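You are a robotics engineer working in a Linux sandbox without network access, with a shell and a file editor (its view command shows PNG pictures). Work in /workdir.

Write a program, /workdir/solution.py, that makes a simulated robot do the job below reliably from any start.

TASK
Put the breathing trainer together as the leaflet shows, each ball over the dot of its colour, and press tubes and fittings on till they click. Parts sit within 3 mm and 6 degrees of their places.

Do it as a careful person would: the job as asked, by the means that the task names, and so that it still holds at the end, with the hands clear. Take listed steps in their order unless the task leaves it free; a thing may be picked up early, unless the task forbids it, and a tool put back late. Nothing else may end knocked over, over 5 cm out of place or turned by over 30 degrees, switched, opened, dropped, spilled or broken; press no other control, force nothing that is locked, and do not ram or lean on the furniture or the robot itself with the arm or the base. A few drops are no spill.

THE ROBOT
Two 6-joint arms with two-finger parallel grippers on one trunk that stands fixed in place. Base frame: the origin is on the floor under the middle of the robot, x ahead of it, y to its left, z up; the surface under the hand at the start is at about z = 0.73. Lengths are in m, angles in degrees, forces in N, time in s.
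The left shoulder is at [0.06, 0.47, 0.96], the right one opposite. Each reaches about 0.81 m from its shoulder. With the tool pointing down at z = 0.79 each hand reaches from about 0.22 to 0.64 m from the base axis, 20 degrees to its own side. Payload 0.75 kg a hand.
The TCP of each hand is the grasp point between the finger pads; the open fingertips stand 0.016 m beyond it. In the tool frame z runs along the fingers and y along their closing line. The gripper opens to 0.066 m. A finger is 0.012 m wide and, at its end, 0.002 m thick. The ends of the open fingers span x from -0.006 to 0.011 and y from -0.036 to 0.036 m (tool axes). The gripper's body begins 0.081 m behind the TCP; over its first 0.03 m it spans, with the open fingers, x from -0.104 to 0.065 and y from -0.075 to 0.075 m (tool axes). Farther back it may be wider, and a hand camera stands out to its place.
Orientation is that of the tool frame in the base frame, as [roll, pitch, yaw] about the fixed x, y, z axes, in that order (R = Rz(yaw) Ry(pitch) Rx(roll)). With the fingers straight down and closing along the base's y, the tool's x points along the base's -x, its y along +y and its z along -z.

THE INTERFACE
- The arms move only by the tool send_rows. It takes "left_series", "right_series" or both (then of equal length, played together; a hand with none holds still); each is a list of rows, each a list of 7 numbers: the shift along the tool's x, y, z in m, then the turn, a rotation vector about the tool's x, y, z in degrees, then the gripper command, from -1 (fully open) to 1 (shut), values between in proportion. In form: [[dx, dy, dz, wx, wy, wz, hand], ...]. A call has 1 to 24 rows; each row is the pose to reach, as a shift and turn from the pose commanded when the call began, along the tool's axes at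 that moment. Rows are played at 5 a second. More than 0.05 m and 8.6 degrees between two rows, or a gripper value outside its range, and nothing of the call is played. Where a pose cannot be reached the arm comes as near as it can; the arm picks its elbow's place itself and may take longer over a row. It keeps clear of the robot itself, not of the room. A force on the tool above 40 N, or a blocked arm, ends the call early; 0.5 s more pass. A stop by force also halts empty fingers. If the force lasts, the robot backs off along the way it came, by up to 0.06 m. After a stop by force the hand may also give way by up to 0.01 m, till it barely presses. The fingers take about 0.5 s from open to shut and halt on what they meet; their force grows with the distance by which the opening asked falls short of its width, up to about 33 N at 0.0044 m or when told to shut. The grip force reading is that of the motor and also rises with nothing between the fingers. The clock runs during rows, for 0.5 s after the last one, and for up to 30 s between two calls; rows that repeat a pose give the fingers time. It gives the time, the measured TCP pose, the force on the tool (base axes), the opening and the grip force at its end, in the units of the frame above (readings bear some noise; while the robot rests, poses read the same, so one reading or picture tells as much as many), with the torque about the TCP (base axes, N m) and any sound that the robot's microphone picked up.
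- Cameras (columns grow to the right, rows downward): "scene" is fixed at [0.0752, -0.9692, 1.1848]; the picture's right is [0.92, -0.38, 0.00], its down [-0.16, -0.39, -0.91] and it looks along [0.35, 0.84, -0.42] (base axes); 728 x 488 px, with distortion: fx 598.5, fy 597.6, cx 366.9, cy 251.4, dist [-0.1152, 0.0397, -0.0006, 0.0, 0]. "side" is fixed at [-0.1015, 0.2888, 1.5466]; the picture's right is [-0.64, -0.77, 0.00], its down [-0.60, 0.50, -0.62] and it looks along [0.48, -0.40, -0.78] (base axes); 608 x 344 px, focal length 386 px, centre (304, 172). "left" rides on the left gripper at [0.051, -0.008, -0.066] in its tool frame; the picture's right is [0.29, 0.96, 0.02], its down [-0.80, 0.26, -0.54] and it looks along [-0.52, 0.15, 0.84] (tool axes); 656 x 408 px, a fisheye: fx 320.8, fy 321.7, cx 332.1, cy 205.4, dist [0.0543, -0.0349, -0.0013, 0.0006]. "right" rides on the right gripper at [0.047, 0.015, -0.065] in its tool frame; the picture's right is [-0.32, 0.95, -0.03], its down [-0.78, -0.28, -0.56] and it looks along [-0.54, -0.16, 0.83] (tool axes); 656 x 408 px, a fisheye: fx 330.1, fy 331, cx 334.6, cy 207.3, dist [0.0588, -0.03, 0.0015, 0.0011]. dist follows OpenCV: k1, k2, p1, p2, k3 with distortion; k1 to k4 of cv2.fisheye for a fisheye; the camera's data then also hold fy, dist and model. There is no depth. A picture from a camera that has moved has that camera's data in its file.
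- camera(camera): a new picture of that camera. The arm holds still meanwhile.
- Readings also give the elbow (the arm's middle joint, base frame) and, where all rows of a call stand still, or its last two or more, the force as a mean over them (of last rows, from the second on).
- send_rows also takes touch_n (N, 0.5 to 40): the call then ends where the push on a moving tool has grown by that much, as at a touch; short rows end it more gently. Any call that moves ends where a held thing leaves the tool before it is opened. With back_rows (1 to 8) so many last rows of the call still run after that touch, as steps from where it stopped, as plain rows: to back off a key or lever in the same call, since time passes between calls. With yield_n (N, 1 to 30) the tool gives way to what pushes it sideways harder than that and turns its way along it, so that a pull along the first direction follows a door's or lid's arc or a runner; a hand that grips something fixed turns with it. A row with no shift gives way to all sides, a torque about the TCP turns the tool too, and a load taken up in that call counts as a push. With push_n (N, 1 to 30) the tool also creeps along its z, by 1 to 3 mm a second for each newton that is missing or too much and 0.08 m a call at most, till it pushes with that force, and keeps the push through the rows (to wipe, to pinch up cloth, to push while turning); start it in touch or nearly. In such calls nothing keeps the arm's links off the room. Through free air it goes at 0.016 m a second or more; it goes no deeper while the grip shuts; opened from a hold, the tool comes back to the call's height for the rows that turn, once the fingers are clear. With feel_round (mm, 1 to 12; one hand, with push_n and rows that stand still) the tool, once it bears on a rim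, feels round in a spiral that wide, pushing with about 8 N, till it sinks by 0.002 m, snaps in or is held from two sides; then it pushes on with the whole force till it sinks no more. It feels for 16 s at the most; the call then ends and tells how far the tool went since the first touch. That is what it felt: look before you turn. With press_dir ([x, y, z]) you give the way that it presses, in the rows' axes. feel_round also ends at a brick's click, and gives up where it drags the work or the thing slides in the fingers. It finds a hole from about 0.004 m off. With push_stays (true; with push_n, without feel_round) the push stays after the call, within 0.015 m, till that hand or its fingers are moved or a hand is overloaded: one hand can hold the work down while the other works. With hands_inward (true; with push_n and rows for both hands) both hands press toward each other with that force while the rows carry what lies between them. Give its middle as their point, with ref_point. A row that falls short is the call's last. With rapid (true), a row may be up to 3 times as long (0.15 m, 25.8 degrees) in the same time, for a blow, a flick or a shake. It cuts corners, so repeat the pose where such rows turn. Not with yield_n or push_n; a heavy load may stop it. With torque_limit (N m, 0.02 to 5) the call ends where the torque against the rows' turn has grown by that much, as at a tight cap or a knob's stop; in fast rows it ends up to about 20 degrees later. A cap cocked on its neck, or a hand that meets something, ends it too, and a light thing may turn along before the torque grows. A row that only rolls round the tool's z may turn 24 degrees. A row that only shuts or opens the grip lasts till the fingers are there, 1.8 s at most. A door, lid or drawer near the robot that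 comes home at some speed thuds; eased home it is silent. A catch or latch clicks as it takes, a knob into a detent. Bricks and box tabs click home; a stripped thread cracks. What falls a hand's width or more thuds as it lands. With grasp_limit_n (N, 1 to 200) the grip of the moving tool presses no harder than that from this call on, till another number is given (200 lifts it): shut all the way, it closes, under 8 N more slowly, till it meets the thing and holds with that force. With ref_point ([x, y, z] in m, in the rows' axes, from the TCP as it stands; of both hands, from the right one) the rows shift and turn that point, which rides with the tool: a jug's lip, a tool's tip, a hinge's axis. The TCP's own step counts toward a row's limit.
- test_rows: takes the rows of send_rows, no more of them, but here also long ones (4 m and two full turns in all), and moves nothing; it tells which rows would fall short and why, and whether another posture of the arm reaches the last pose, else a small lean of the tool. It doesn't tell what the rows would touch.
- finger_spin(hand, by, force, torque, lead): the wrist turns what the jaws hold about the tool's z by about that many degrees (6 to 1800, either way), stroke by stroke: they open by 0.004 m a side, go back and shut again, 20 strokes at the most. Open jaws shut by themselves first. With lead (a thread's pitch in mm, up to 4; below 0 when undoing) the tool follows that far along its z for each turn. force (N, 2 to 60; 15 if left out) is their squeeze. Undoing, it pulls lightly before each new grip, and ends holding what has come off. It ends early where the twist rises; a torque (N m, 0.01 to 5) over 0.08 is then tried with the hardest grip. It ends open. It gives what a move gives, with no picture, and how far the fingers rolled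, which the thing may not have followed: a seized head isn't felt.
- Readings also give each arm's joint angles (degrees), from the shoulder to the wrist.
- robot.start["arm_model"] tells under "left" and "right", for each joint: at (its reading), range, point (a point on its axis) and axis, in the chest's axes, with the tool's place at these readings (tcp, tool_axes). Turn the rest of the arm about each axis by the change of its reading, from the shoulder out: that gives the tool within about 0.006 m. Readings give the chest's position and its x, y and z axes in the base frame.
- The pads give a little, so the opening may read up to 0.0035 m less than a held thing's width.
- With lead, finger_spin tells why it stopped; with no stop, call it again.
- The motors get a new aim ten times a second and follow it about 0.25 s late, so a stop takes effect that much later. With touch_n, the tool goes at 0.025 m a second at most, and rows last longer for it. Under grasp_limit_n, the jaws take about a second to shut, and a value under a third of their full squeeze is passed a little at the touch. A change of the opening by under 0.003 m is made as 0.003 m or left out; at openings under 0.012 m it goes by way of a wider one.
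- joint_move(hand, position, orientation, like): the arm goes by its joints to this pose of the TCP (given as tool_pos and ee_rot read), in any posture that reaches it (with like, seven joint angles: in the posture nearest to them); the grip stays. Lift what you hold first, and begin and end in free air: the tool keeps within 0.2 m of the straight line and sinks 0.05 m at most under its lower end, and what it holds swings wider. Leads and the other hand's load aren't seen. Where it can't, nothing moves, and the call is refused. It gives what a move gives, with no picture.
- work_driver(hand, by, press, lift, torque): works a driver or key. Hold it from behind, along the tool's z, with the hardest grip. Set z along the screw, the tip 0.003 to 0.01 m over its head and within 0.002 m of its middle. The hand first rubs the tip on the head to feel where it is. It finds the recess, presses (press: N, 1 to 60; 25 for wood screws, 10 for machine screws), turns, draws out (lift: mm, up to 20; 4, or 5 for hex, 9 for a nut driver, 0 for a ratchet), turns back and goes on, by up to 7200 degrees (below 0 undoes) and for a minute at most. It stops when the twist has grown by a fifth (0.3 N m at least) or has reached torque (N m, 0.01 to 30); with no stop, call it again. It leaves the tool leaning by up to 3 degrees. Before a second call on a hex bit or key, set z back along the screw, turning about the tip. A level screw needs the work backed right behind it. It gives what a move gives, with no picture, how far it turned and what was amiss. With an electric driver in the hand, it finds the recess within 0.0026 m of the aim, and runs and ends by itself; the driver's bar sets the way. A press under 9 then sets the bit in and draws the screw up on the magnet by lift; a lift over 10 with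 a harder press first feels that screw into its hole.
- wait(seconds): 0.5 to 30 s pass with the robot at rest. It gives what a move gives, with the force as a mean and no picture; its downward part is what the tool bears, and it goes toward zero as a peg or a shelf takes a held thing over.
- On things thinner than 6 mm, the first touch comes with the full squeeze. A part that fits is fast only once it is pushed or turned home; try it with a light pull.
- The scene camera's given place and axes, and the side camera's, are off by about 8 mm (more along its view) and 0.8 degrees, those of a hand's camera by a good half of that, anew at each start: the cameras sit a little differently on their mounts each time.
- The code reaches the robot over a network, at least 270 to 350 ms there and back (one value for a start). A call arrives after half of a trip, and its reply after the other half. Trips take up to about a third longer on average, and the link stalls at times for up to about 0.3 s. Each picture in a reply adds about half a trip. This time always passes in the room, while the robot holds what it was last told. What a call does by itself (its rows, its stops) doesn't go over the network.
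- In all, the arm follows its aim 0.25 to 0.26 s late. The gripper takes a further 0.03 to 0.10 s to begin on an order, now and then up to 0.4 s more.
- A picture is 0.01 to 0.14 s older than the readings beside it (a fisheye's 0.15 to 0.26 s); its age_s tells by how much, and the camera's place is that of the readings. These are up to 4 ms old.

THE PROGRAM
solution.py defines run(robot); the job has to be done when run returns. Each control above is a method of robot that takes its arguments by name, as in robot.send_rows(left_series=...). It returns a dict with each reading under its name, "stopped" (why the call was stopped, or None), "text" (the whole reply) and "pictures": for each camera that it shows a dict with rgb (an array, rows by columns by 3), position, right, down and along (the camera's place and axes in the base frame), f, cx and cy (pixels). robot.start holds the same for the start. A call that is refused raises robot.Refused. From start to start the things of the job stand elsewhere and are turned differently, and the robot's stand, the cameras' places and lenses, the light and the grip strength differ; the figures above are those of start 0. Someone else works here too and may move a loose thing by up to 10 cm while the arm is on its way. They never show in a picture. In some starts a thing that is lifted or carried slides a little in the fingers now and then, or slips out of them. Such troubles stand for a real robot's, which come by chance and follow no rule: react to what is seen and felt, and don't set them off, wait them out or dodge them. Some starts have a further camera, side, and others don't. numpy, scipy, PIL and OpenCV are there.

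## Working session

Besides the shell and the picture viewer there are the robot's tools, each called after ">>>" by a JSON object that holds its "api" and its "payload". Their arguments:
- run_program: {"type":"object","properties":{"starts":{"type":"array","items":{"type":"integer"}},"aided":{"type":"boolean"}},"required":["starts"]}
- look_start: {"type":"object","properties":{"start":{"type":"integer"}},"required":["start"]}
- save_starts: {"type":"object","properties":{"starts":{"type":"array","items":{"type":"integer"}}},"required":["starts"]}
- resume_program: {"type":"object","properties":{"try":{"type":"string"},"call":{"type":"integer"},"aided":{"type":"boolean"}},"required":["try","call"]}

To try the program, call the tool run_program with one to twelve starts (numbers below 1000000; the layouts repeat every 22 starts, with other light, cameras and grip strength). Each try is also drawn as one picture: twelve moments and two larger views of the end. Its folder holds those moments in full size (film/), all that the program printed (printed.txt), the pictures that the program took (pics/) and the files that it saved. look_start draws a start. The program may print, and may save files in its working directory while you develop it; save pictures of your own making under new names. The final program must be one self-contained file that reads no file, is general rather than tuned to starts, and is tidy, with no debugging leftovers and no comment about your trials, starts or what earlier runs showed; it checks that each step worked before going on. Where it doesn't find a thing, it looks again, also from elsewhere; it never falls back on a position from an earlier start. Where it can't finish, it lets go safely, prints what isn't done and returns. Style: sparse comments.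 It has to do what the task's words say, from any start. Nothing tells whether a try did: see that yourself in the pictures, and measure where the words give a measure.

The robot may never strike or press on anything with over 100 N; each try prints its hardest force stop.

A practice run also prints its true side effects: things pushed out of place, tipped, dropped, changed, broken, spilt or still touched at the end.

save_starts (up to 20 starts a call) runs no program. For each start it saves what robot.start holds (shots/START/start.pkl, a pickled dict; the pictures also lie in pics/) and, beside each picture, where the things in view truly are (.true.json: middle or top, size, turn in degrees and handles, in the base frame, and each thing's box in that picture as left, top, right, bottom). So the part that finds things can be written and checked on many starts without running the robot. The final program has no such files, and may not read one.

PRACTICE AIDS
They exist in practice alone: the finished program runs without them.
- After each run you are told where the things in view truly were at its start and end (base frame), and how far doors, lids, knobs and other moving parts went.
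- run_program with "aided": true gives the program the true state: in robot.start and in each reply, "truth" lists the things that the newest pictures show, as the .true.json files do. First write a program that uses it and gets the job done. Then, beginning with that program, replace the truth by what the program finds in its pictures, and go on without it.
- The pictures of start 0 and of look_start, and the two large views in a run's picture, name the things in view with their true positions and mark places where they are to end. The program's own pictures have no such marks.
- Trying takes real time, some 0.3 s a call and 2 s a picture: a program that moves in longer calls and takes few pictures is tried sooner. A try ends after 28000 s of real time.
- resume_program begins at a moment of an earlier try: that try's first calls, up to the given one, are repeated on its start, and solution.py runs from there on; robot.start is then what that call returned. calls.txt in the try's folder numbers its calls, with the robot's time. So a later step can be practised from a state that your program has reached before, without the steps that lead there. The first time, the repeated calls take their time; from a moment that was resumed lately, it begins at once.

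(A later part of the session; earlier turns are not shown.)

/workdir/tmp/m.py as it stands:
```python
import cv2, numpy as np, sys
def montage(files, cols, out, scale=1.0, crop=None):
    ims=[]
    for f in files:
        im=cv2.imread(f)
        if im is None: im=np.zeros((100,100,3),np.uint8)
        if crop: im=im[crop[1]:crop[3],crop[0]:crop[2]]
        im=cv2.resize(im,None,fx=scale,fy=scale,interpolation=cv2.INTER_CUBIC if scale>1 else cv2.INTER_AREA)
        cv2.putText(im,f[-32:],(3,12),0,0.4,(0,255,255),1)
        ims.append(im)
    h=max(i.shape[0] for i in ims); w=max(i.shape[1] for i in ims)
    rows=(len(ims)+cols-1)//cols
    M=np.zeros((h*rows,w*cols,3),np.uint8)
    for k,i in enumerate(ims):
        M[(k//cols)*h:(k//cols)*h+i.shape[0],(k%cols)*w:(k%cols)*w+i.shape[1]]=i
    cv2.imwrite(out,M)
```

```bash
cd /workdir; awk '/^[a-z]/{p=($0~/seat|ball|head|filter|board/)} p' tmp/tab.txt | grep -v '^   2[2-5] '; grep -h -o '{"name": "muslin[^}]*}' shots/*/pics/*.true.json | head; cd tmp;  python3 -c "
from m import *
montage(['../shots/%d/pics/000_scene.png'%i for i in range(7,13)],2,'a.png',1)
montage(['../shots/%d/pics/000_scene.png'%i for i in range(13,22)],3,'b.png',0.9)
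"
```

```text
ball seat 78
   0 [0.427, 0.028, 0.745] [0.025, 0.025, 0.02] 6.0 0 [0.735, 0.756] 
   0 [0.275, 0.154, 0.74] [0.025, 0.025, 0.02] -77.0 0 [0.73, 0.75] 
   0 [0.362, -0.075, 0.74] [0.025, 0.025, 0.02] -167.0 0 [0.73, 0.75] 
   1 [0.368, 0.228, 0.745] [0.026, 0.026, 0.021] 24.0 0 [0.734, 0.755] 
   1 [0.415, 0.148, 0.745] [0.026, 0.026, 0.021] 105.0 0 [0.734, 0.755] 
   1 [0.428, 0.109, 0.745] [0.026, 0.026, 0.021] 69.0 0 [0.734, 0.755] 
   2 [0.305, 0.292, 0.748] [0.026, 0.026, 0.021] -139.0 15 [0.733, 0.763] 
   2 [0.376, 0.194, 0.75] [0.026, 0.026, 0.021] 168.0 0 [0.74, 0.761] 
   2 [0.378, 0.034, 0.745] [0.026, 0.026, 0.021] -44.0 0 [0.734, 0.755] 
   3 [0.42, 0.168, 0.746] [0.025, 0.025, 0.021] -87.0 0 [0.735, 0.756] 
   3 [0.484, 0.188, 0.746] [0.025, 0.025, 0.021] -76.0 0 [0.735, 0.756] 
   3 [0.463, 0.023, 0.74] [0.025, 0.025, 0.021] -38.0 0 [0.73, 0.75] 
   4 [0.483, 0.19, 0.752] [0.026, 0.026, 0.022] -20.0 0 [0.741, 0.763] 
   4 [0.373, 0.309, 0.746] [0.026, 0.026, 0.022] -69.0 0 [0.736, 0.757] 
   4 [0.432, 0.107, 0.752] [0.026, 0.026, 0.022] -37.0 0 [0.741, 0.763] 
   5 [0.387, 0.256, 0.753] [0.026, 0.026, 0.021] -143.0 16 [0.737, 0.768] 
   5 [0.439, 0.191, 0.755] [0.026, 0.026, 0.021] 29.0 0 [0.745, 0.766] 
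   5 [0.401, 0.034, 0.752] [0.026, 0.026, 0.021] 71.0 15 [0.738, 0.767] 
   6 [0.385, 0.223, 0.738] [0.025, 0.025, 0.021] 129.0 0 [0.727, 0.748] 
   6 [0.326, 0.249, 0.732] [0.025, 0.025, 0.021] 78.0 0 [0.722, 0.742] 
   6 [0.458, 0.071, 0.738] [0.025, 0.025, 0.021] 132.0 0 [0.727, 0.748] 
   7 [0.474, 0.108, 0.748] [0.027, 0.027, 0.022] -124.0 0 [0.737, 0.759] 
   7 [0.543, 0.074, 0.748] [0.027, 0.027, 0.022] -174.0 0 [0.737, 0.759] 
   7 [0.402, -0.044, 0.748] [0.027, 0.027, 0.022] -48.0 0 [0.737, 0.759] 
   8 [0.257, 0.166, 0.739] [0.026, 0.026, 0.021] -123.0 0 [0.729, 0.75] 
   8 [0.351, 0.196, 0.745] [0.026, 0.026, 0.021] -47.0 0 [0.735, 0.756] 
   8 [0.396, 0.037, 0.745] [0.026, 0.026, 0.021] 88.0 0 [0.735, 0.756] 
   9 [0.391, 0.252, 0.751] [0.027, 0.027, 0.022] 44.0 0 [0.74, 0.762] 
   9 [0.361, 0.288, 0.749] [0.027, 0.027, 0.022] -140.0 17 [0.733, 0.764] 
   9 [0.384, 0.151, 0.751] [0.027, 0.027, 0.022] -117.0 0 [0.74, 0.762] 
   10 [0.52, 0.256, 0.75] [0.027, 0.027, 0.022] -94.0 0 [0.739, 0.76] 
   10 [0.343, 0.272, 0.75] [0.027, 0.027, 0.022] -17.0 0 [0.739, 0.76] 
   10 [0.466, 0.109, 0.75] [0.027, 0.027, 0.022] 119.0 0 [0.739, 0.76] 
   11 [0.428, 0.201, 0.745] [0.026, 0.026, 0.021] 16.0 0 [0.734, 0.755] 
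   11 [0.412, 0.065, 0.75] [0.026, 0.026, 0.021] 146.0 0 [0.74, 0.761] 
   11 [0.442, 0.005, 0.75] [0.026, 0.026, 0.021] -34.0 0 [0.74, 0.761] 
   12 [0.315, 0.183, 0.734] [0.026, 0.026, 0.021] 63.0 0 [0.724, 0.745] 
   12 [0.384, 0.064, 0.74] [0.026, 0.026, 0.021] -51.0 0 [0.73, 0.751] 
   12 [0.364, -0.018, 0.74] [0.026, 0.026, 0.021] 38.0 0 [0.73, 0.751] 
   13 [0.553, 0.115, 0.744] [0.025, 0.025, 0.021] 67.0 0 [0.734, 0.754] 
   13 [0.32, 0.19, 0.744] [0.025, 0.025, 0.021] 96.0 0 [0.734, 0.754] 
   13 [0.385, 0.036, 0.744] [0.025, 0.025, 0.021] -150.0 0 [0.734, 0.754] 
   14 [0.408, 0.247, 0.739] [0.026, 0.026, 0.021] -129.0 0 [0.728, 0.75] 
   14 [0.443, 0.23, 0.739] [0.026, 0.026, 0.021] -54.0 0 [0.728, 0.75] 
   14 [0.455, 0.092, 0.733] [0.026, 0.026, 0.021] -57.0 0 [0.723, 0.744] 
   15 [0.448, 0.288, 0.735] [0.026, 0.026, 0.021] 137.0 0 [0.724, 0.746] 
   15 [0.466, 0.18, 0.741] [0.026, 0.026, 0.021] 125.0 0 [0.73, 0.752] 
   15 [0.469, 0.104, 0.741] [0.026, 0.026, 0.021] 109.0 0 [0.73, 0.752] 
   16 [0.39, 0.23, 0.754] [0.026, 0.026, 0.021] -144.0 0 [0.743, 0.764] 
   16 [0.287, 0.317, 0.752] [0.026, 0.026, 0.021] 106.0 22 [0.736, 0.767] 
   16 [0.481, 0.138, 0.748] [0.026, 0.026, 0.021] -70.0 0 [0.737, 0.758] 
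   17 [0.487, 0.332, 0.748] [0.027, 0.027, 0.022] 9.0 0 [0.737, 0.759] 
   17 [0.429, 0.175, 0.754] [0.027, 0.027, 0.022] -20.0 0 [0.743, 0.765] 
   17 [0.483, 0.097, 0.748] [0.027, 0.027, 0.022] 38.0 0 [0.737, 0.759] 
   18 [0.349, 0.236, 0.756] [0.026, 0.026, 0.021] -78.0 0 [0.745, 0.766] 
   18 [0.287, 0.246, 0.756] [0.026, 0.026, 0.021] -151.0 0 [0.745, 0.766] 
   18 [0.435, 0.167, 0.756] [0.026, 0.026, 0.021] -93.0 0 [0.745, 0.766] 
   19 [0.318, 0.256, 0.745] [0.026, 0.026, 0.021] -56.0 0 [0.735, 0.756] 
   19 [0.414, 0.254, 0.745] [0.026, 0.026, 0.021] 43.0 0 [0.735, 0.756] 
   19 [0.432, 0.05, 0.751] [0.026, 0.026, 0.021] 148.0 0 [0.74, 0.761] 
   20 [0.266, 0.306, 0.738] [0.025, 0.025, 0.021] -131.0 0 [0.727, 0.748] 
   20 [0.36, 0.192, 0.743] [0.025, 0.025, 0.021] -156.0 0 [0.733, 0.754] 
   20 [0.469, 0.109, 0.743] [0.025, 0.025, 0.021] -124.0 0 [0.733, 0.754] 
   21 [0.34, 0.283, 0.739] [0.026, 0.026, 0.021] -153.0 0 [0.729, 0.749] 
   21 [0.448, 0.272, 0.739] [0.026, 0.026, 0.021] 39.0 0 [0.729, 0.749] 
   21 [0.398, 0.04, 0.733] [0.026, 0.026, 0.021] 84.0 0 [0.723, 0.744] 
red ball 26
   0 [0.373, 0.015, 0.746] [0.022, 0.022, 0.022] -85.0 0 [0.735, 0.758] 
   1 [0.304, 0.143, 0.746] [0.023, 0.023, 0.023] 155.0 0 [0.734, 0.757] 
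   2 [0.465, 0.187, 0.751] [0.023, 0.023, 0.023] 176.0 0 [0.74, 0.763] 
   3 [0.409, 0.236, 0.741] [0.022, 0.022, 0.022] -117.0 0 [0.73, 0.752] 
   4 [0.337, 0.112, 0.753] [0.024, 0.024, 0.024] -126.0 0 [0.741, 0.765] 
   5 [0.364, 0.112, 0.756] [0.023, 0.023, 0.023] -117.0 0 [0.745, 0.768] 
   6 [0.444, 0.138, 0.739] [0.023, 0.023, 0.023] -78.0 0 [0.727, 0.75] 
   7 [0.307, 0.152, 0.749] [0.024, 0.024, 0.024] -163.0 0 [0.737, 0.761] 
   8 [0.423, 0.181, 0.746] [0.023, 0.023, 0.023] 79.0 0 [0.735, 0.757] 
   9 [0.303, 0.302, 0.746] [0.024, 0.024, 0.024] -158.0 0 [0.734, 0.758] 
   10 [0.4, 0.154, 0.751] [0.024, 0.024, 0.024] 138.0 0 [0.739, 0.762] 
   11 [0.507, 0.137, 0.751] [0.023, 0.023, 0.023] -12.0 48 [0.733, 0.77] 
   12 [0.241, -0.055, 0.741] [0.023, 0.023, 0.023] -60.0 0 [0.73, 0.753] 
   13 [0.391, 0.118, 0.745] [0.023, 0.023, 0.023] -146.0 0 [0.734, 0.756] 
   14 [0.284, 0.218, 0.734] [0.023, 0.023, 0.023] 121.0 0 [0.723, 0.746] 
   15 [0.328, 0.186, 0.742] [0.023, 0.023, 0.023] 17.0 0 [0.73, 0.754] 
   16 [0.498, 0.34, 0.754] [0.023, 0.023, 0.023] -35.0 0 [0.743, 0.766] 
   17 [0.569, 0.302, 0.755] [0.024, 0.024, 0.024] -60.0 0 [0.743, 0.766] 
   18 [0.254, 0.295, 0.751] [0.023, 0.023, 0.023] -139.0 0 [0.739, 0.762] 
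   19 [0.308, 0.136, 0.746] [0.023, 0.023, 0.023] 92.0 0 [0.734, 0.757] 
   20 [0.303, 0.2, 0.744] [0.023, 0.023, 0.023] 53.0 0 [0.733, 0.756] 
   21 [0.39, 0.147, 0.74] [0.023, 0.023, 0.023] -142.0 0 [0.729, 0.751] 
yellow ball 26
   0 [0.261, -0.069, 0.741] [0.022, 0.022, 0.022] 150.0 0 [0.73, 0.752] 
   1 [0.352, 0.18, 0.746] [0.023, 0.023, 0.023] -33.0 0 [0.734, 0.757] 
   2 [0.271, 0.11, 0.746] [0.023, 0.023, 0.023] 69.0 0 [0.734, 0.757] 
   3 [0.36, 0.063, 0.747] [0.022, 0.022, 0.022] 55.0 0 [0.735, 0.758] 
   4 [0.411, 0.236, 0.753] [0.024, 0.024, 0.024] 169.0 0 [0.741, 0.765] 
   5 [0.356, 0.15, 0.758] [0.023, 0.023, 0.023] 156.0 0 [0.746, 0.77] 
   6 [0.351, 0.104, 0.739] [0.023, 0.023, 0.023] 16.0 0 [0.727, 0.75] 
   7 [0.437, -0.004, 0.749] [0.024, 0.024, 0.024] 124.0 0 [0.737, 0.761] 
   8 [0.304, 0.007, 0.74] [0.023, 0.023, 0.023] -149.0 0 [0.729, 0.752] 
   9 [0.414, 0.181, 0.752] [0.024, 0.024, 0.024] -113.0 0 [0.74, 0.764] 
   10 [0.478, 0.217, 0.751] [0.024, 0.024, 0.024] 108.0 0 [0.739, 0.762] 
   11 [0.35, -0.01, 0.751] [0.023, 0.023, 0.023] -131.0 0 [0.74, 0.763] 
   12 [0.468, 0.112, 0.741] [0.023, 0.023, 0.023] 170.0 0 [0.73, 0.753] 
   13 [0.545, 0.172, 0.745] [0.023, 0.023, 0.023] -171.0 0 [0.734, 0.756] 
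   14 [0.3, -0.001, 0.734] [0.023, 0.023, 0.023] 179.0 0 [0.723, 0.746] 
   15 [0.287, 0.06, 0.736] [0.023, 0.023, 0.023] 107.0 0 [0.724, 0.748] 
   16 [0.295, 0.133, 0.749] [0.023, 0.023, 0.023] -174.0 0 [0.737, 0.76] 
   17 [0.391, 0.118, 0.755] [0.024, 0.024, 0.024] -58.0 0 [0.743, 0.766] 
   18 [0.345, 0.086, 0.751] [0.023, 0.023, 0.023] -31.0 0 [0.739, 0.762] 
   19 [0.296, 0.029, 0.746] [0.023, 0.023, 0.023] 72.0 0 [0.734, 0.757] 
   20 [0.326, 0.153, 0.744] [0.023, 0.023, 0.023] 149.0 0 [0.733, 0.756] 
   21 [0.402, 0.24, 0.74] [0.023, 0.023, 0.023] 98.0 0 [0.729, 0.751] 
green ball 26
   0 [0.499, 0.118, 0.746] [0.022, 0.022, 0.022] 168.0 0 [0.735, 0.758] 
   1 [0.255, 0.253, 0.74] [0.023, 0.023, 0.023] 84.0 0 [0.729, 0.751] 
   2 [0.382, 0.296, 0.746] [0.023, 0.023, 0.023] -55.0 0 [0.734, 0.757] 
   3 [0.33, 0.136, 0.741] [0.022, 0.022, 0.022] -149.0 0 [0.73, 0.752] 
   4 [0.344, 0.202, 0.753] [0.024, 0.024, 0.024] -4.0 0 [0.741, 0.765] 
   5 [0.3, 0.255, 0.75] [0.023, 0.023, 0.023] -61.0 0 [0.739, 0.762] 
   6 [0.336, 0.174, 0.739] [0.023, 0.023, 0.023] -107.0 0 [0.727, 0.75] 
   7 [0.304, 0.081, 0.749] [0.024, 0.024, 0.024] 85.0 0 [0.737, 0.761] 
   8 [0.407, 0.228, 0.74] [0.023, 0.023, 0.023] 151.0 0 [0.729, 0.752] 
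   9 [0.432, 0.153, 0.752] [0.024, 0.024, 0.024] -162.0 0 [0.74, 0.764] 
   10 [0.426, 0.203, 0.751] [0.024, 0.024, 0.024] -141.0 0 [0.739, 0.762] 
   11 [0.303, 0.14, 0.746] [0.023, 0.023, 0.023] -156.0 0 [0.734, 0.757] 
   12 [0.371, 0.163, 0.735] [0.023, 0.023, 0.023] -124.0 0 [0.724, 0.747] 
   13 [0.333, 0.077, 0.745] [0.023, 0.023, 0.023] 46.0 0 [0.734, 0.756] 
   14 [0.309, 0.293, 0.74] [0.023, 0.023, 0.023] -53.0 0 [0.728, 0.751] 
   15 [0.33, 0.229, 0.742] [0.023, 0.023, 0.023] 83.0 0 [0.73, 0.754] 
   16 [0.281, 0.235, 0.749] [0.023, 0.023, 0.023] 169.0 0 [0.737, 0.76] 
   17 [0.452, 0.241, 0.755] [0.024, 0.024, 0.024] -116.0 0 [0.743, 0.766] 
   18 [0.38, 0.303, 0.757] [0.023, 0.023, 0.023] -36.0 0 [0.745, 0.768] 
   19 [0.471, 0.155, 0.752] [0.023, 0.023, 0.023] -157.0 0 [0.74, 0.763] 
   20 [0.331, 0.301, 0.739] [0.023, 0.023, 0.023] 125.0 0 [0.727, 0.75] 
   21 [0.503, 0.344, 0.734] [0.023, 0.023, 0.023] 125.0 0 [0.723, 0.746] 
trainer head 26
   0 [0.424, -0.453, 0.746] [0.162, 0.039, 0.022] 118.0 0 [0.735, 0.758] 
   1 [0.471, -0.262, 0.746] [0.165, 0.04, 0.023] 3.0 0 [0.734, 0.757] 
   2 [0.481, -0.345, 0.751] [0.167, 0.04, 0.023] 53.0 0 [0.74, 0.763] 
   3 [0.531, -0.302, 0.747] [0.162, 0.039, 0.022] 106.0 0 [0.735, 0.758] 
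   4 [0.454, -0.412, 0.752] [0.17, 0.041, 0.024] 28.0 6 [0.733, 0.772] 
   5 [0.278, -0.35, 0.756] [0.169, 0.041, 0.023] 94.0 0 [0.745, 0.768] 
   6 [0.355, -0.4, 0.738] [0.163, 0.039, 0.023] 82.0 4 [0.72, 0.755] 
   7 [0.41, -0.511, 0.749] [0.176, 0.042, 0.024] -151.0 0 [0.737, 0.761] 
   8 [0.406, -0.353, 0.746] [0.164, 0.04, 0.023] 83.0 0 [0.735, 0.757] 
   9 [0.409, -0.302, 0.752] [0.172, 0.041, 0.024] 76.0 0 [0.74, 0.764] 
   10 [0.472, -0.312, 0.751] [0.171, 0.041, 0.024] -32.0 0 [0.739, 0.762] 
   11 [0.531, -0.418, 0.751] [0.167, 0.04, 0.023] -79.0 0 [0.74, 0.763] 
   12 [0.413, -0.436, 0.741] [0.169, 0.041, 0.023] 108.0 0 [0.73, 0.753] 
   13 [0.445, -0.466, 0.744] [0.163, 0.039, 0.023] 51.0 4 [0.727, 0.761] 
   14 [0.465, -0.239, 0.74] [0.167, 0.04, 0.023] -42.0 0 [0.728, 0.751] 
   15 [0.448, -0.382, 0.742] [0.168, 0.041, 0.023] 95.0 0 [0.73, 0.754] 
   16 [0.526, -0.201, 0.754] [0.167, 0.04, 0.023] -87.0 0 [0.743, 0.766] 
   17 [0.544, -0.355, 0.754] [0.172, 0.042, 0.024] 62.0 4 [0.735, 0.772] 
   18 [0.535, -0.319, 0.757] [0.168, 0.041, 0.023] -42.0 0 [0.745, 0.768] 
   19 [0.482, -0.38, 0.752] [0.166, 0.04, 0.023] 46.0 0 [0.74, 0.763] 
   20 [0.481, -0.279, 0.744] [0.164, 0.04, 0.023] 91.0 0 [0.733, 0.756] 
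   21 [0.501, -0.246, 0.74] [0.166, 0.04, 0.023] 76.0 0 [0.729, 0.751] 
round filter 26
   0 [0.294, -0.449, 0.753] [0.041, 0.041, 0.035] 65.0 0 [0.735, 0.771] 
   1 [0.353, -0.242, 0.752] [0.042, 0.042, 0.036] 145.0 0 [0.734, 0.771] 
   2 [0.262, -0.316, 0.752] [0.042, 0.042, 0.037] 135.0 0 [0.734, 0.771] 
   3 [0.392, -0.38, 0.753] [0.041, 0.041, 0.035] 166.0 0 [0.735, 0.771] 
   4 [0.446, -0.243, 0.76] [0.043, 0.043, 0.037] -7.0 0 [0.741, 0.779] 
   5 [0.37, -0.384, 0.763] [0.043, 0.043, 0.037] -44.0 0 [0.745, 0.782] 
   6 [0.28, -0.282, 0.745] [0.041, 0.041, 0.036] -141.0 0 [0.727, 0.763] 
   7 [0.256, -0.4, 0.756] [0.044, 0.044, 0.038] 138.0 0 [0.737, 0.775] 
   8 [0.315, -0.268, 0.753] [0.042, 0.042, 0.036] -124.0 0 [0.735, 0.771] 
   9 [0.315, -0.182, 0.759] [0.043, 0.043, 0.037] 68.0 0 [0.74, 0.778] 
   10 [0.311, -0.3, 0.758] [0.043, 0.043, 0.037] -166.0 0 [0.739, 0.776] 
   11 [0.435, -0.281, 0.752] [0.042, 0.042, 0.036] 88.0 0 [0.734, 0.77] 
   12 [0.279, -0.426, 0.748] [0.043, 0.043, 0.037] 37.0 0 [0.73, 0.766] 
   13 [0.237, -0.282, 0.748] [0.041, 0.041, 0.036] 173.0 15 [0.725, 0.771] 
   14 [0.339, -0.352, 0.747] [0.042, 0.042, 0.036] -94.0 0 [0.728, 0.765] 
   15 [0.307, -0.421, 0.749] [0.043, 0.043, 0.037] -127.0 0 [0.73, 0.767] 
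   16 [0.468, -0.187, 0.761] [0.042, 0.042, 0.037] 2.0 0 [0.743, 0.779] 
   17 [0.502, -0.231, 0.762] [0.044, 0.044, 0.038] 175.0 0 [0.743, 0.78] 
   18 [0.345, -0.163, 0.758] [0.043, 0.043, 0.037] 5.0 0 [0.739, 0.776] 
   19 [0.43, -0.268, 0.758] [0.042, 0.042, 0.036] -30.0 0 [0.74, 0.777] 
   20 [0.322, -0.389, 0.751] [0.041, 0.041, 0.036] -104.0 0 [0.733, 0.769] 
   21 [0.311, -0.216, 0.747] [0.042, 0.042, 0.036] 6.0 0 [0.729, 0.765] 
white tube board 25
   0 [0.414, 0.038, 0.736] [0.186, 0.251, 0.013] -94.0 0 [0.73, 0.743] 
   1 [0.403, 0.162, 0.735] [0.19, 0.257, 0.013] -86.0 0 [0.729, 0.742] 
   2 [0.422, 0.182, 0.741] [0.192, 0.26, 0.013] -91.0 0 [0.734, 0.748] 
   3 [0.469, 0.132, 0.736] [0.187, 0.252, 0.013] -86.0 0 [0.73, 0.743] 
   4 [0.438, 0.189, 0.742] [0.196, 0.265, 0.014] -85.0 0 [0.735, 0.749] 
   5 [0.443, 0.14, 0.746] [0.195, 0.263, 0.014] -97.0 0 [0.739, 0.752] 
   6 [0.458, 0.137, 0.728] [0.188, 0.253, 0.013] -93.0 0 [0.722, 0.735] 
   8 [0.399, 0.117, 0.736] [0.189, 0.255, 0.013] -97.0 0 [0.729, 0.742] 
   9 [0.421, 0.176, 0.741] [0.197, 0.266, 0.014] -93.0 0 [0.734, 0.748] 
   10 [0.455, 0.202, 0.74] [0.197, 0.266, 0.014] -89.0 0 [0.733, 0.747] 
   11 [0.452, 0.083, 0.741] [0.192, 0.259, 0.013] -86.0 0 [0.734, 0.747] 
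   12 [0.354, 0.036, 0.731] [0.194, 0.262, 0.014] -92.0 0 [0.724, 0.737] 
   13 [0.43, 0.11, 0.734] [0.188, 0.253, 0.013] -96.0 0 [0.728, 0.741] 
   14 [0.431, 0.211, 0.729] [0.192, 0.259, 0.013] -90.0 0 [0.723, 0.736] 
   15 [0.443, 0.166, 0.731] [0.194, 0.261, 0.014] -90.0 0 [0.724, 0.738] 
   16 [0.431, 0.247, 0.744] [0.192, 0.26, 0.013] -84.0 0 [0.737, 0.751] 
   17 [0.452, 0.209, 0.744] [0.198, 0.267, 0.014] -85.0 0 [0.737, 0.751] 
   18 [0.415, 0.22, 0.746] [0.193, 0.261, 0.014] -86.0 0 [0.739, 0.753] 
   19 [0.46, 0.127, 0.741] [0.191, 0.258, 0.013] -100.0 0 [0.734, 0.748] 
   20 [0.414, 0.188, 0.734] [0.189, 0.255, 0.013] -86.0 0 [0.727, 0.74] 
   21 [0.452, 0.212, 0.729] [0.191, 0.257, 0.013] -99.0 0 [0.723, 0.736] 
grey fittings board 21
   0 [0.371, -0.443, 0.736] [0.186, 0.251, 0.012] -88.0 0 [0.73, 0.742] 
   1 [0.456, -0.3, 0.735] [0.19, 0.257, 0.012] -97.0 0 [0.729, 0.741] 
   2 [0.407, -0.282, 0.74] [0.192, 0.26, 0.013] -81.0 0 [0.734, 0.747] 
   3 [0.501, -0.358, 0.736] [0.187, 0.252, 0.012] -96.0 0 [0.73, 0.742] 
   6 [0.389, -0.312, 0.728] [0.188, 0.253, 0.012] -110.0 0 [0.722, 0.734] 
   7 [0.365, -0.418, 0.737] [0.202, 0.272, 0.013] -90.0 0 [0.731, 0.744] 
   8 [0.34, -0.35, 0.735] [0.189, 0.255, 0.012] -97.0 0 [0.729, 0.741] 
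   9 [0.386, -0.273, 0.741] [0.197, 0.266, 0.013] -98.0 0 [0.734, 0.747] 
   10 [0.419, -0.3, 0.739] [0.197, 0.266, 0.013] -80.0 0 [0.733, 0.746] 
   11 [0.498, -0.386, 0.74] [0.192, 0.259, 0.012] -69.0 0 [0.734, 0.747] 
   12 [0.358, -0.418, 0.73] [0.194, 0.262, 0.013] -99.0 0 [0.724, 0.736] 
   13 [0.374, -0.372, 0.734] [0.188, 0.253, 0.012] -92.0 0 [0.728, 0.74] 
   15 [0.413, -0.325, 0.731] [0.194, 0.261, 0.013] -87.0 0 [0.724, 0.737] 
   16 [0.479, -0.218, 0.743] [0.192, 0.26, 0.012] -75.0 0 [0.737, 0.75] 
   17 [0.497, -0.243, 0.743] [0.198, 0.267, 0.013] -100.0 0 [0.737, 0.75] 
   18 [0.477, -0.257, 0.746] [0.193, 0.261, 0.013] -81.0 0 [0.739, 0.752] 
   20 [0.425, -0.302, 0.733] [0.189, 0.255, 0.012] -77.0 0 [0.727, 0.74] 
   21 [0.428, -0.238, 0.729] [0.191, 0.257, 0.012] -99.0 0 [0.723, 0.735] 
{"name": "muslin cloth", "centre": [0.565, 0.442, 0.745], "corners": [[0.486, 0.407, 0.752], [0.549, 0.332, 0.723], [0.635, 0.539, 0.73], [0.562, 0.566, 0.736]], "top_z": 0.795, "own_corners": [[0.586, 0.451, 0.723], [0.549, 0.332, 0.723], [0.634, 0.391, 0.723], [0.568, 0.568, 0.723]], "lies_open": 0.25, "box": [414, 164, 538, 238]}
{"name": "muslin cloth", "centre": [0.565, 0.442, 0.745], "corners": [[0.486, 0.407, 0.752], [0.549, 0.332, 0.723], [0.635, 0.539, 0.73], [0.562, 0.566, 0.736]], "top_z": 0.795, "own_corners": [[0.586, 0.451, 0.723], [0.549, 0.332, 0.723], [0.634, 0.391, 0.723], [0.568, 0.568, 0.723]], "lies_open": 0.25, "box": [634, 162, 695, 206]}
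{"name": "muslin cloth", "centre": [0.565, 0.442, 0.745], "corners": [[0.486, 0.407, 0.752], [0.549, 0.332, 0.723], [0.635, 0.539, 0.73], [0.562, 0.566, 0.736]], "top_z": 0.795, "own_corners": [[0.586, 0.451, 0.723], [0.549, 0.332, 0.723], [0.634, 0.391, 0.723], [0.568, 0.568, 0.723]], "lies_open": 0.25, "box": [13, 418, 207, 511]}
{"name": "muslin cloth", "centre": [0.565, 0.442, 0.745], "corners": [[0.486, 0.407, 0.752], [0.549, 0.332, 0.723], [0.635, 0.539, 0.73], [0.562, 0.566, 0.736]], "top_z": 0.795, "own_corners": [[0.586, 0.451, 0.723], [0.549, 0.332, 0.723], [0.634, 0.391, 0.723], [0.568, 0.568, 0.723]], "lies_open": 0.25, "box": [318, 321, 381, 344]}
{"name": "muslin cloth", "centre": [0.596, 0.359, 0.756], "corners": [[0.517, 0.327, 0.763], [0.573, 0.25, 0.735], [0.673, 0.451, 0.742], [0.601, 0.482, 0.748]], "top_z": 0.807, "own_corners": [[0.618, 0.366, 0.735], [0.573, 0.25, 0.735], [0.665, 0.307, 0.735], [0.607, 0.484, 0.735]], "lies_open": 0.25, "box": [354, 174, 449, 269]}
{"name": "muslin cloth", "centre": [0.596, 0.359, 0.756], "corners": [[0.517, 0.327, 0.763], [0.573, 0.25, 0.735], [0.673, 0.451, 0.742], [0.601, 0.482, 0.748]], "top_z": 0.807, "own_corners": [[0.618, 0.366, 0.735], [0.573, 0.25, 0.735], [0.665, 0.307, 0.735], [0.607, 0.484, 0.735]], "lies_open": 0.25, "box": [578, 165, 627, 194]}
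{"name": "muslin cloth", "centre": [0.596, 0.359, 0.756], "corners": [[0.517, 0.327, 0.763], [0.573, 0.25, 0.735], [0.673, 0.451, 0.742], [0.601, 0.482, 0.748]], "top_z": 0.807, "own_corners": [[0.618, 0.366, 0.735], [0.573, 0.25, 0.735], [0.665, 0.307, 0.735], [0.607, 0.484, 0.735]], "lies_open": 0.25, "box": [364, 203, 420, 240]}
{"name": "muslin cloth", "centre": [0.596, 0.359, 0.756], "corners": [[0.517, 0.327, 0.763], [0.573, 0.25, 0.735], [0.673, 0.451, 0.742], [0.601, 0.482, 0.748]], "top_z": 0.807, "own_corners": [[0.618, 0.366, 0.735], [0.573, 0.25, 0.735], [0.665, 0.307, 0.735], [0.607, 0.484, 0.735]], "lies_open": 0.25, "box": [314, 300, 398, 344]}
{"name": "muslin cloth", "centre": [0.558, 0.412, 0.756], "corners": [[0.48, 0.377, 0.763], [0.541, 0.302, 0.735], [0.63, 0.507, 0.741], [0.558, 0.536, 0.748]], "top_z": 0.806, "own_corners": [[0.579, 0.42, 0.735], [0.541, 0.302, 0.735], [0.627, 0.359, 0.735], [0.563, 0.537, 0.735]], "lies_open": 0.25, "box": [368, 145, 512, 246]}
{"name": "muslin cloth", "centre": [0.558, 0.412, 0.756], "corners": [[0.48, 0.377, 0.763], [0.541, 0.302, 0.735], [0.63, 0.507, 0.741], [0.558, 0.536, 0.748]], "top_z": 0.806, "own_corners": [[0.579, 0.42, 0.735], [0.541, 0.302, 0.735], [0.627, 0.359, 0.735], [0.563, 0.537, 0.735]], "lies_open": 0.25, "box": [583, 187, 650, 229]}
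```

View /workdir/tmp/a.png

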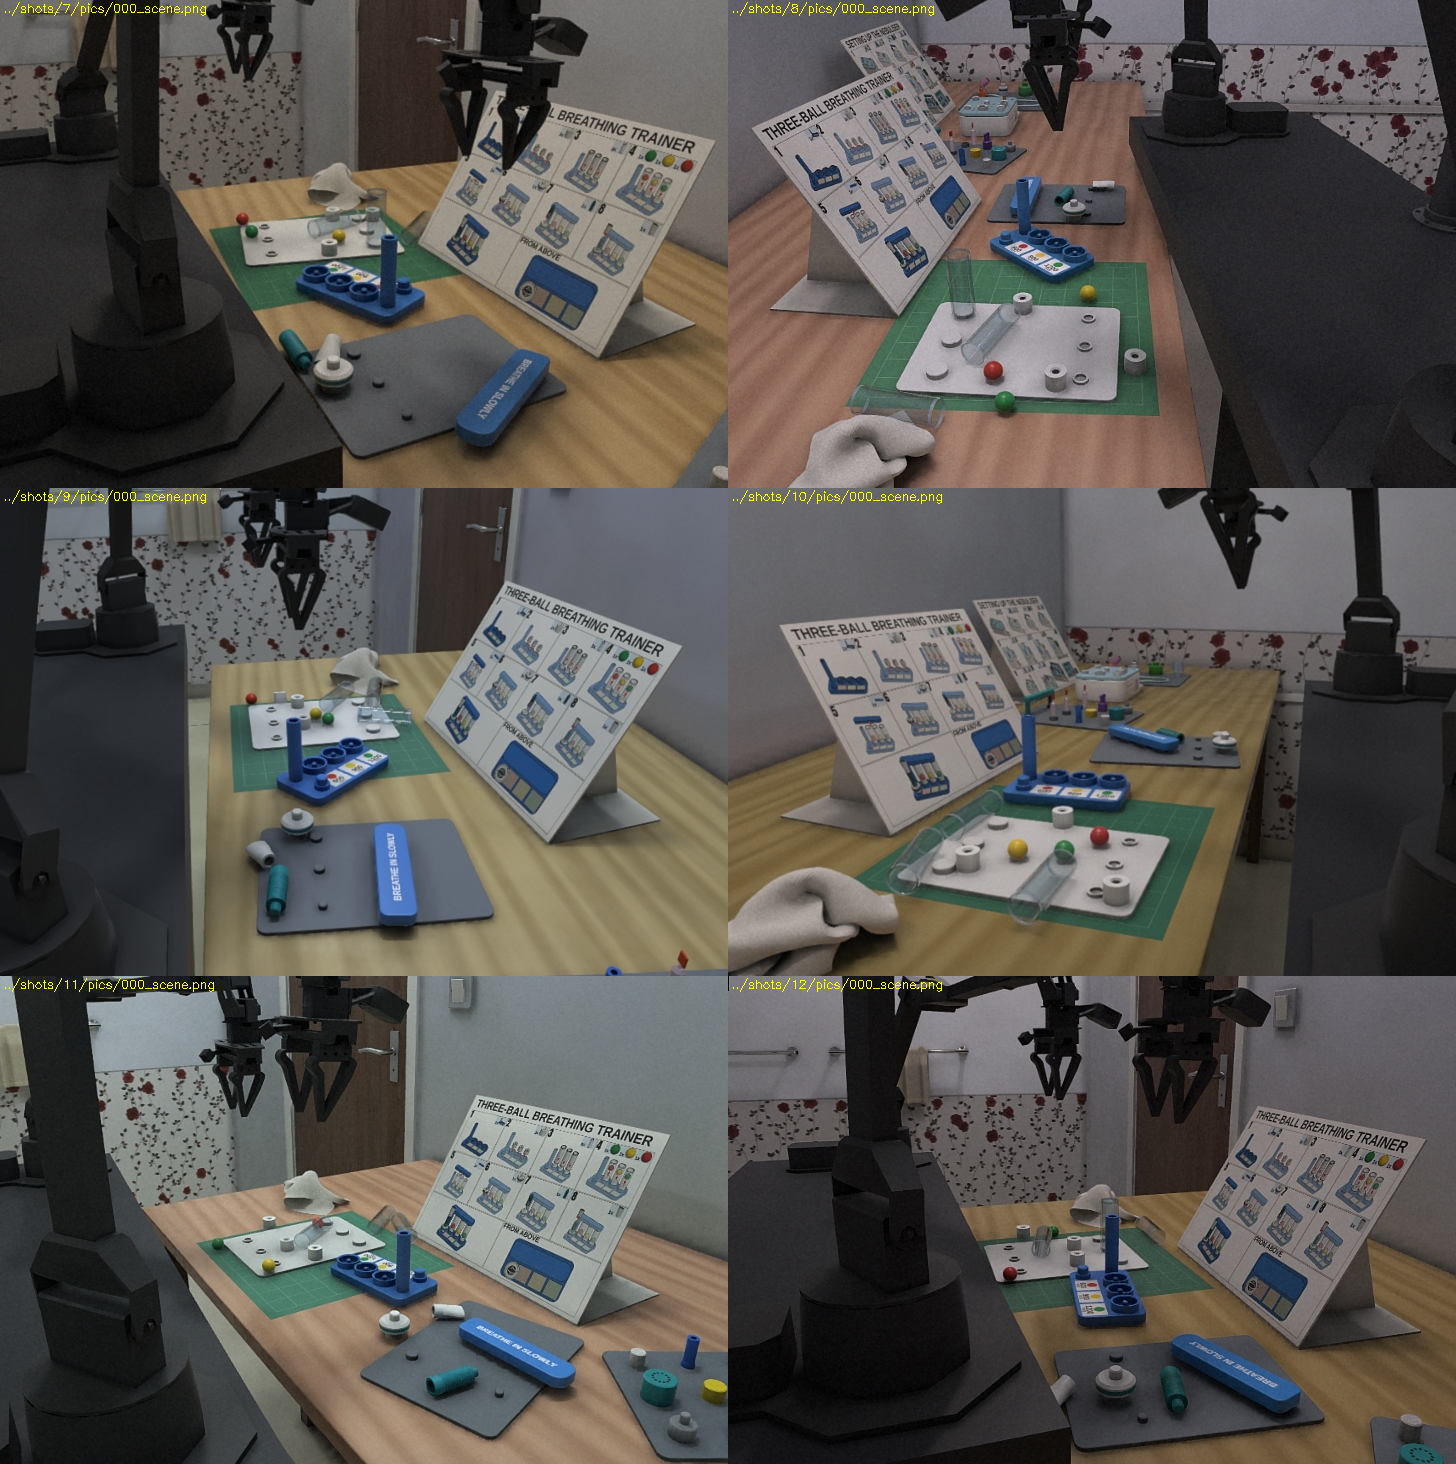

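View /workdir/tmp/b.png

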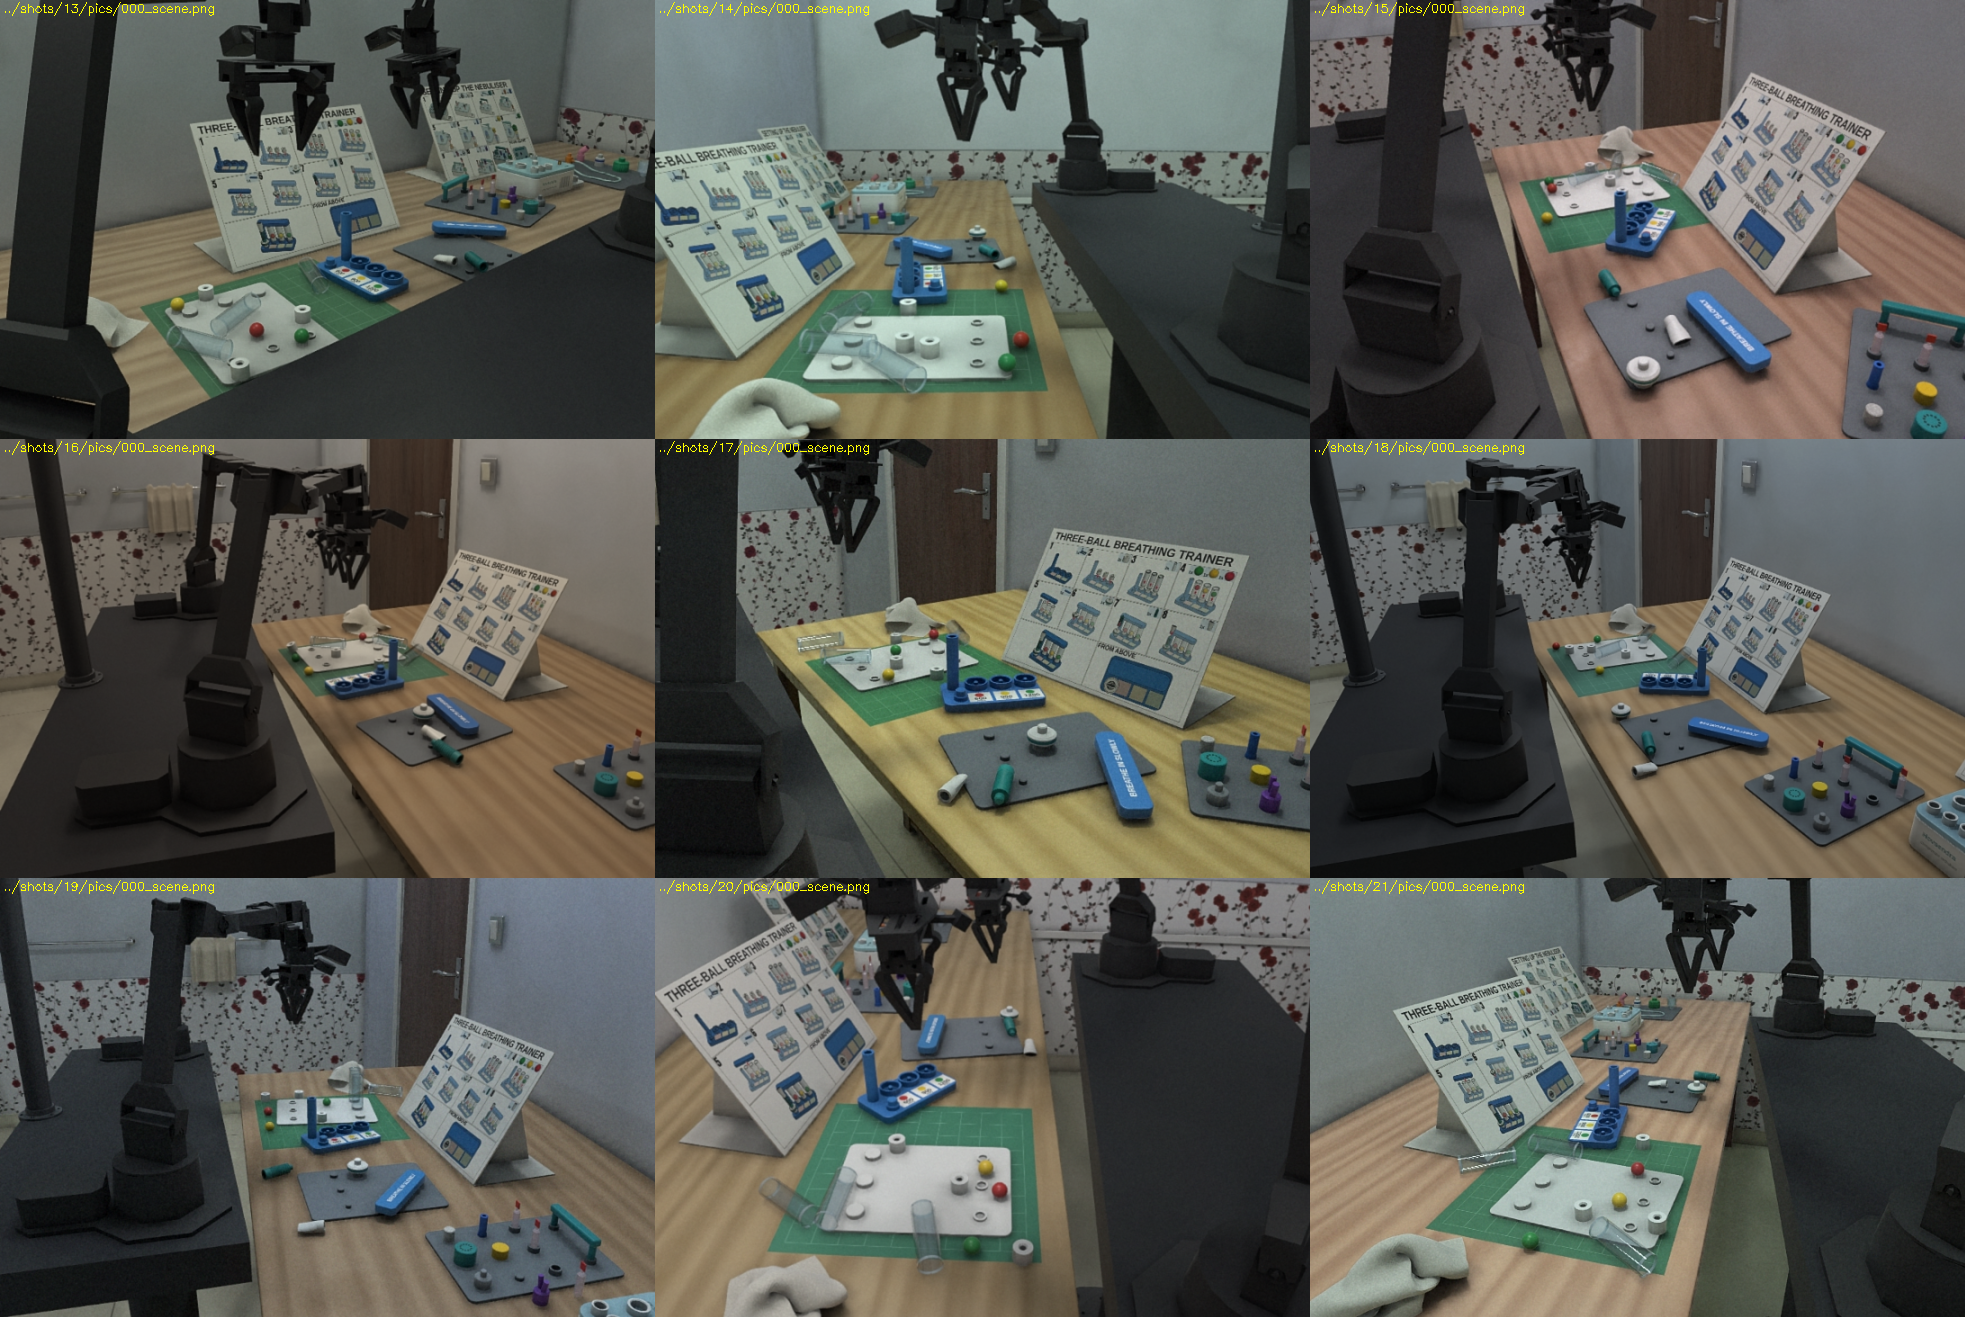

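```bash
cd /workdir; mkdir -p dev; cat > dev/x0.py <<'E'
import numpy as np, pickle, time, os
from scipy.spatial.transform import Rotation as Rot
LOG=[]
def pose(r,h):
    T=np.eye(4); T[:3,:3]=Rot.from_euler('xyz',r[h+'_ee_rot'],degrees=True).as_matrix(); T[:3,3]=r[h+'_tool_pos']; return T
def down(yaw=0,pitch=0):
    return Rot.from_euler('z',yaw,degrees=True).as_matrix()@Rot.from_euler('y',pitch,degrees=True).as_matrix()@np.diag([-1.,1,-1])
class A:
    def __init__(s,robot):
        s.r=robot; s.last=robot.start; s.cmd={h:pose(robot.start,h) for h in('left','right')}; s.g={'left':-1,'right':-1}
        for h in s.cmd: s.cmd[h][:3,:3]=down()
    def log(s,name,kw,r):
        s.last=r
        LOG.append((name,kw,{k:v for k,v in r.items()},{h:T.copy() for h,T in s.cmd.items()}))
    def go(s,h,p,R,step=0.03,hold=0,**kw):
        T=s.cmd[h]; d=T[:3,:3].T@(np.array(p)-T[:3,3]); w=Rot.from_matrix(T[:3,:3].T@R).as_rotvec(degrees=True)
        n=int(max(1,np.ceil(np.linalg.norm(d)/step),np.ceil(np.linalg.norm(w)/8)))
        n=min(n,24-hold)
        rows=[list(d*k/n)+list(w*k/n)+[s.g[h]] for k in list(range(1,n+1))+[n]*hold]
        t=time.time()
        r=s.r.send_rows(**{h+'_series':rows},**kw)
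        T=np.eye(4);T[:3,:3]=R;T[:3,3]=p; s.cmd[h]=T
        s.log('rows',dict(h=h,rows=rows,**kw),r)
        M=pose(r,h)
        print(h,'go',np.round(p,4),'err',np.round((M[:3,3]-p)*1000,1),np.round(Rot.from_matrix(M[:3,:3]@R.T).as_rotvec(degrees=True),1),r[h+'_ft_force'],r['stopped'],list(r.get('pictures',{})),'t',r['t'],'real %.2f'%(time.time()-t))
        return r
    def cam(s,c):
        t=time.time(); r=s.r.camera(camera=c); s.log('cam',c,r); print('cam',c,list(r['pictures']),'real %.2f'%(time.time()-t)); return r
def run(robot):
    print(os.getcwd(), os.listdir('.'), dir(robot))
    a=A(robot)
    r=a.go('right',[0.46,-0.25,0.95],down(0,-25)); print(r['text']); print(r.keys())
    r=a.cam('right'); print(r['text']); print(r.keys())
    a.go('right',[0.50,-0.17,0.92],down(0,-25)); a.cam('right')
    a.go('right',[0.52,-0.27,0.90],down(0,-25)); a.cam('right')
    a.go('right',[0.50,-0.27,0.82],down(0,-25)); a.cam('right')
    a.go('right',[0.46,-0.25,0.95],down(0,0))
    a.go('right',[0.36,-0.19,0.92],down(0,0)); a.cam('right')
    a.go('right',[0.38,-0.19,0.88],down(0,25)); a.cam('right')
    a.go('right',[0.33,-0.19,0.82],down(0,0)); a.cam('right')
    a.go('right',[0.38,-0.24,0.80],down(90,0)); a.cam('right')
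    a.go('right',[0.38,-0.24,0.80],down(90,-30)); a.cam('right')
    a.go('right',[0.35,-0.45,0.85],down(0,0)); a.cam('right')
    a.go('right',[0.28,-0.47,0.81],down(0,0)); a.cam('right')
    a.go('left',[0.35,0.06,0.88],down(0,0)); a.cam('left')
    a.go('left',[0.40,0.06,0.81],down(0,0)); a.cam('left')
    a.go('left',[0.50,0.11,0.82],down(0,0)); a.cam('left')
    for k in range(4): a.go('left',[0.50-0.001*(k+1),0.11,0.82],down(0,0))
    for k in range(4): a.go('left',[0.496,0.11+0.001*(k+1),0.82],down(0,0))
    for k in range(4): a.go('left',[0.496,0.114,0.82+0.001*(k+1)],down(0,0))
    a.g['left']=1; a.go('left',[0.496,0.114,0.824],down(0,0),hold=3); a.cam('left')
    a.g['left']=0; a.go('left',[0.496,0.114,0.824],down(0,0),hold=3); a.cam('left')
    r=robot.test_rows(left_series=[[0,0,0.01,0,0,0,0],[0.5,0,0,0,0,0,0]]); print(r)
    r=robot.joint_move(hand='left',position=[0.35,0.2,0.95],orientation=[180,0,180]); print(r['text'])
    r=robot.wait(seconds=1); print(r['text'])
    pickle.dump(LOG,open('log.pkl','wb'))
E
cp dev/x0.py solution.py
```

```text
(no output)
```

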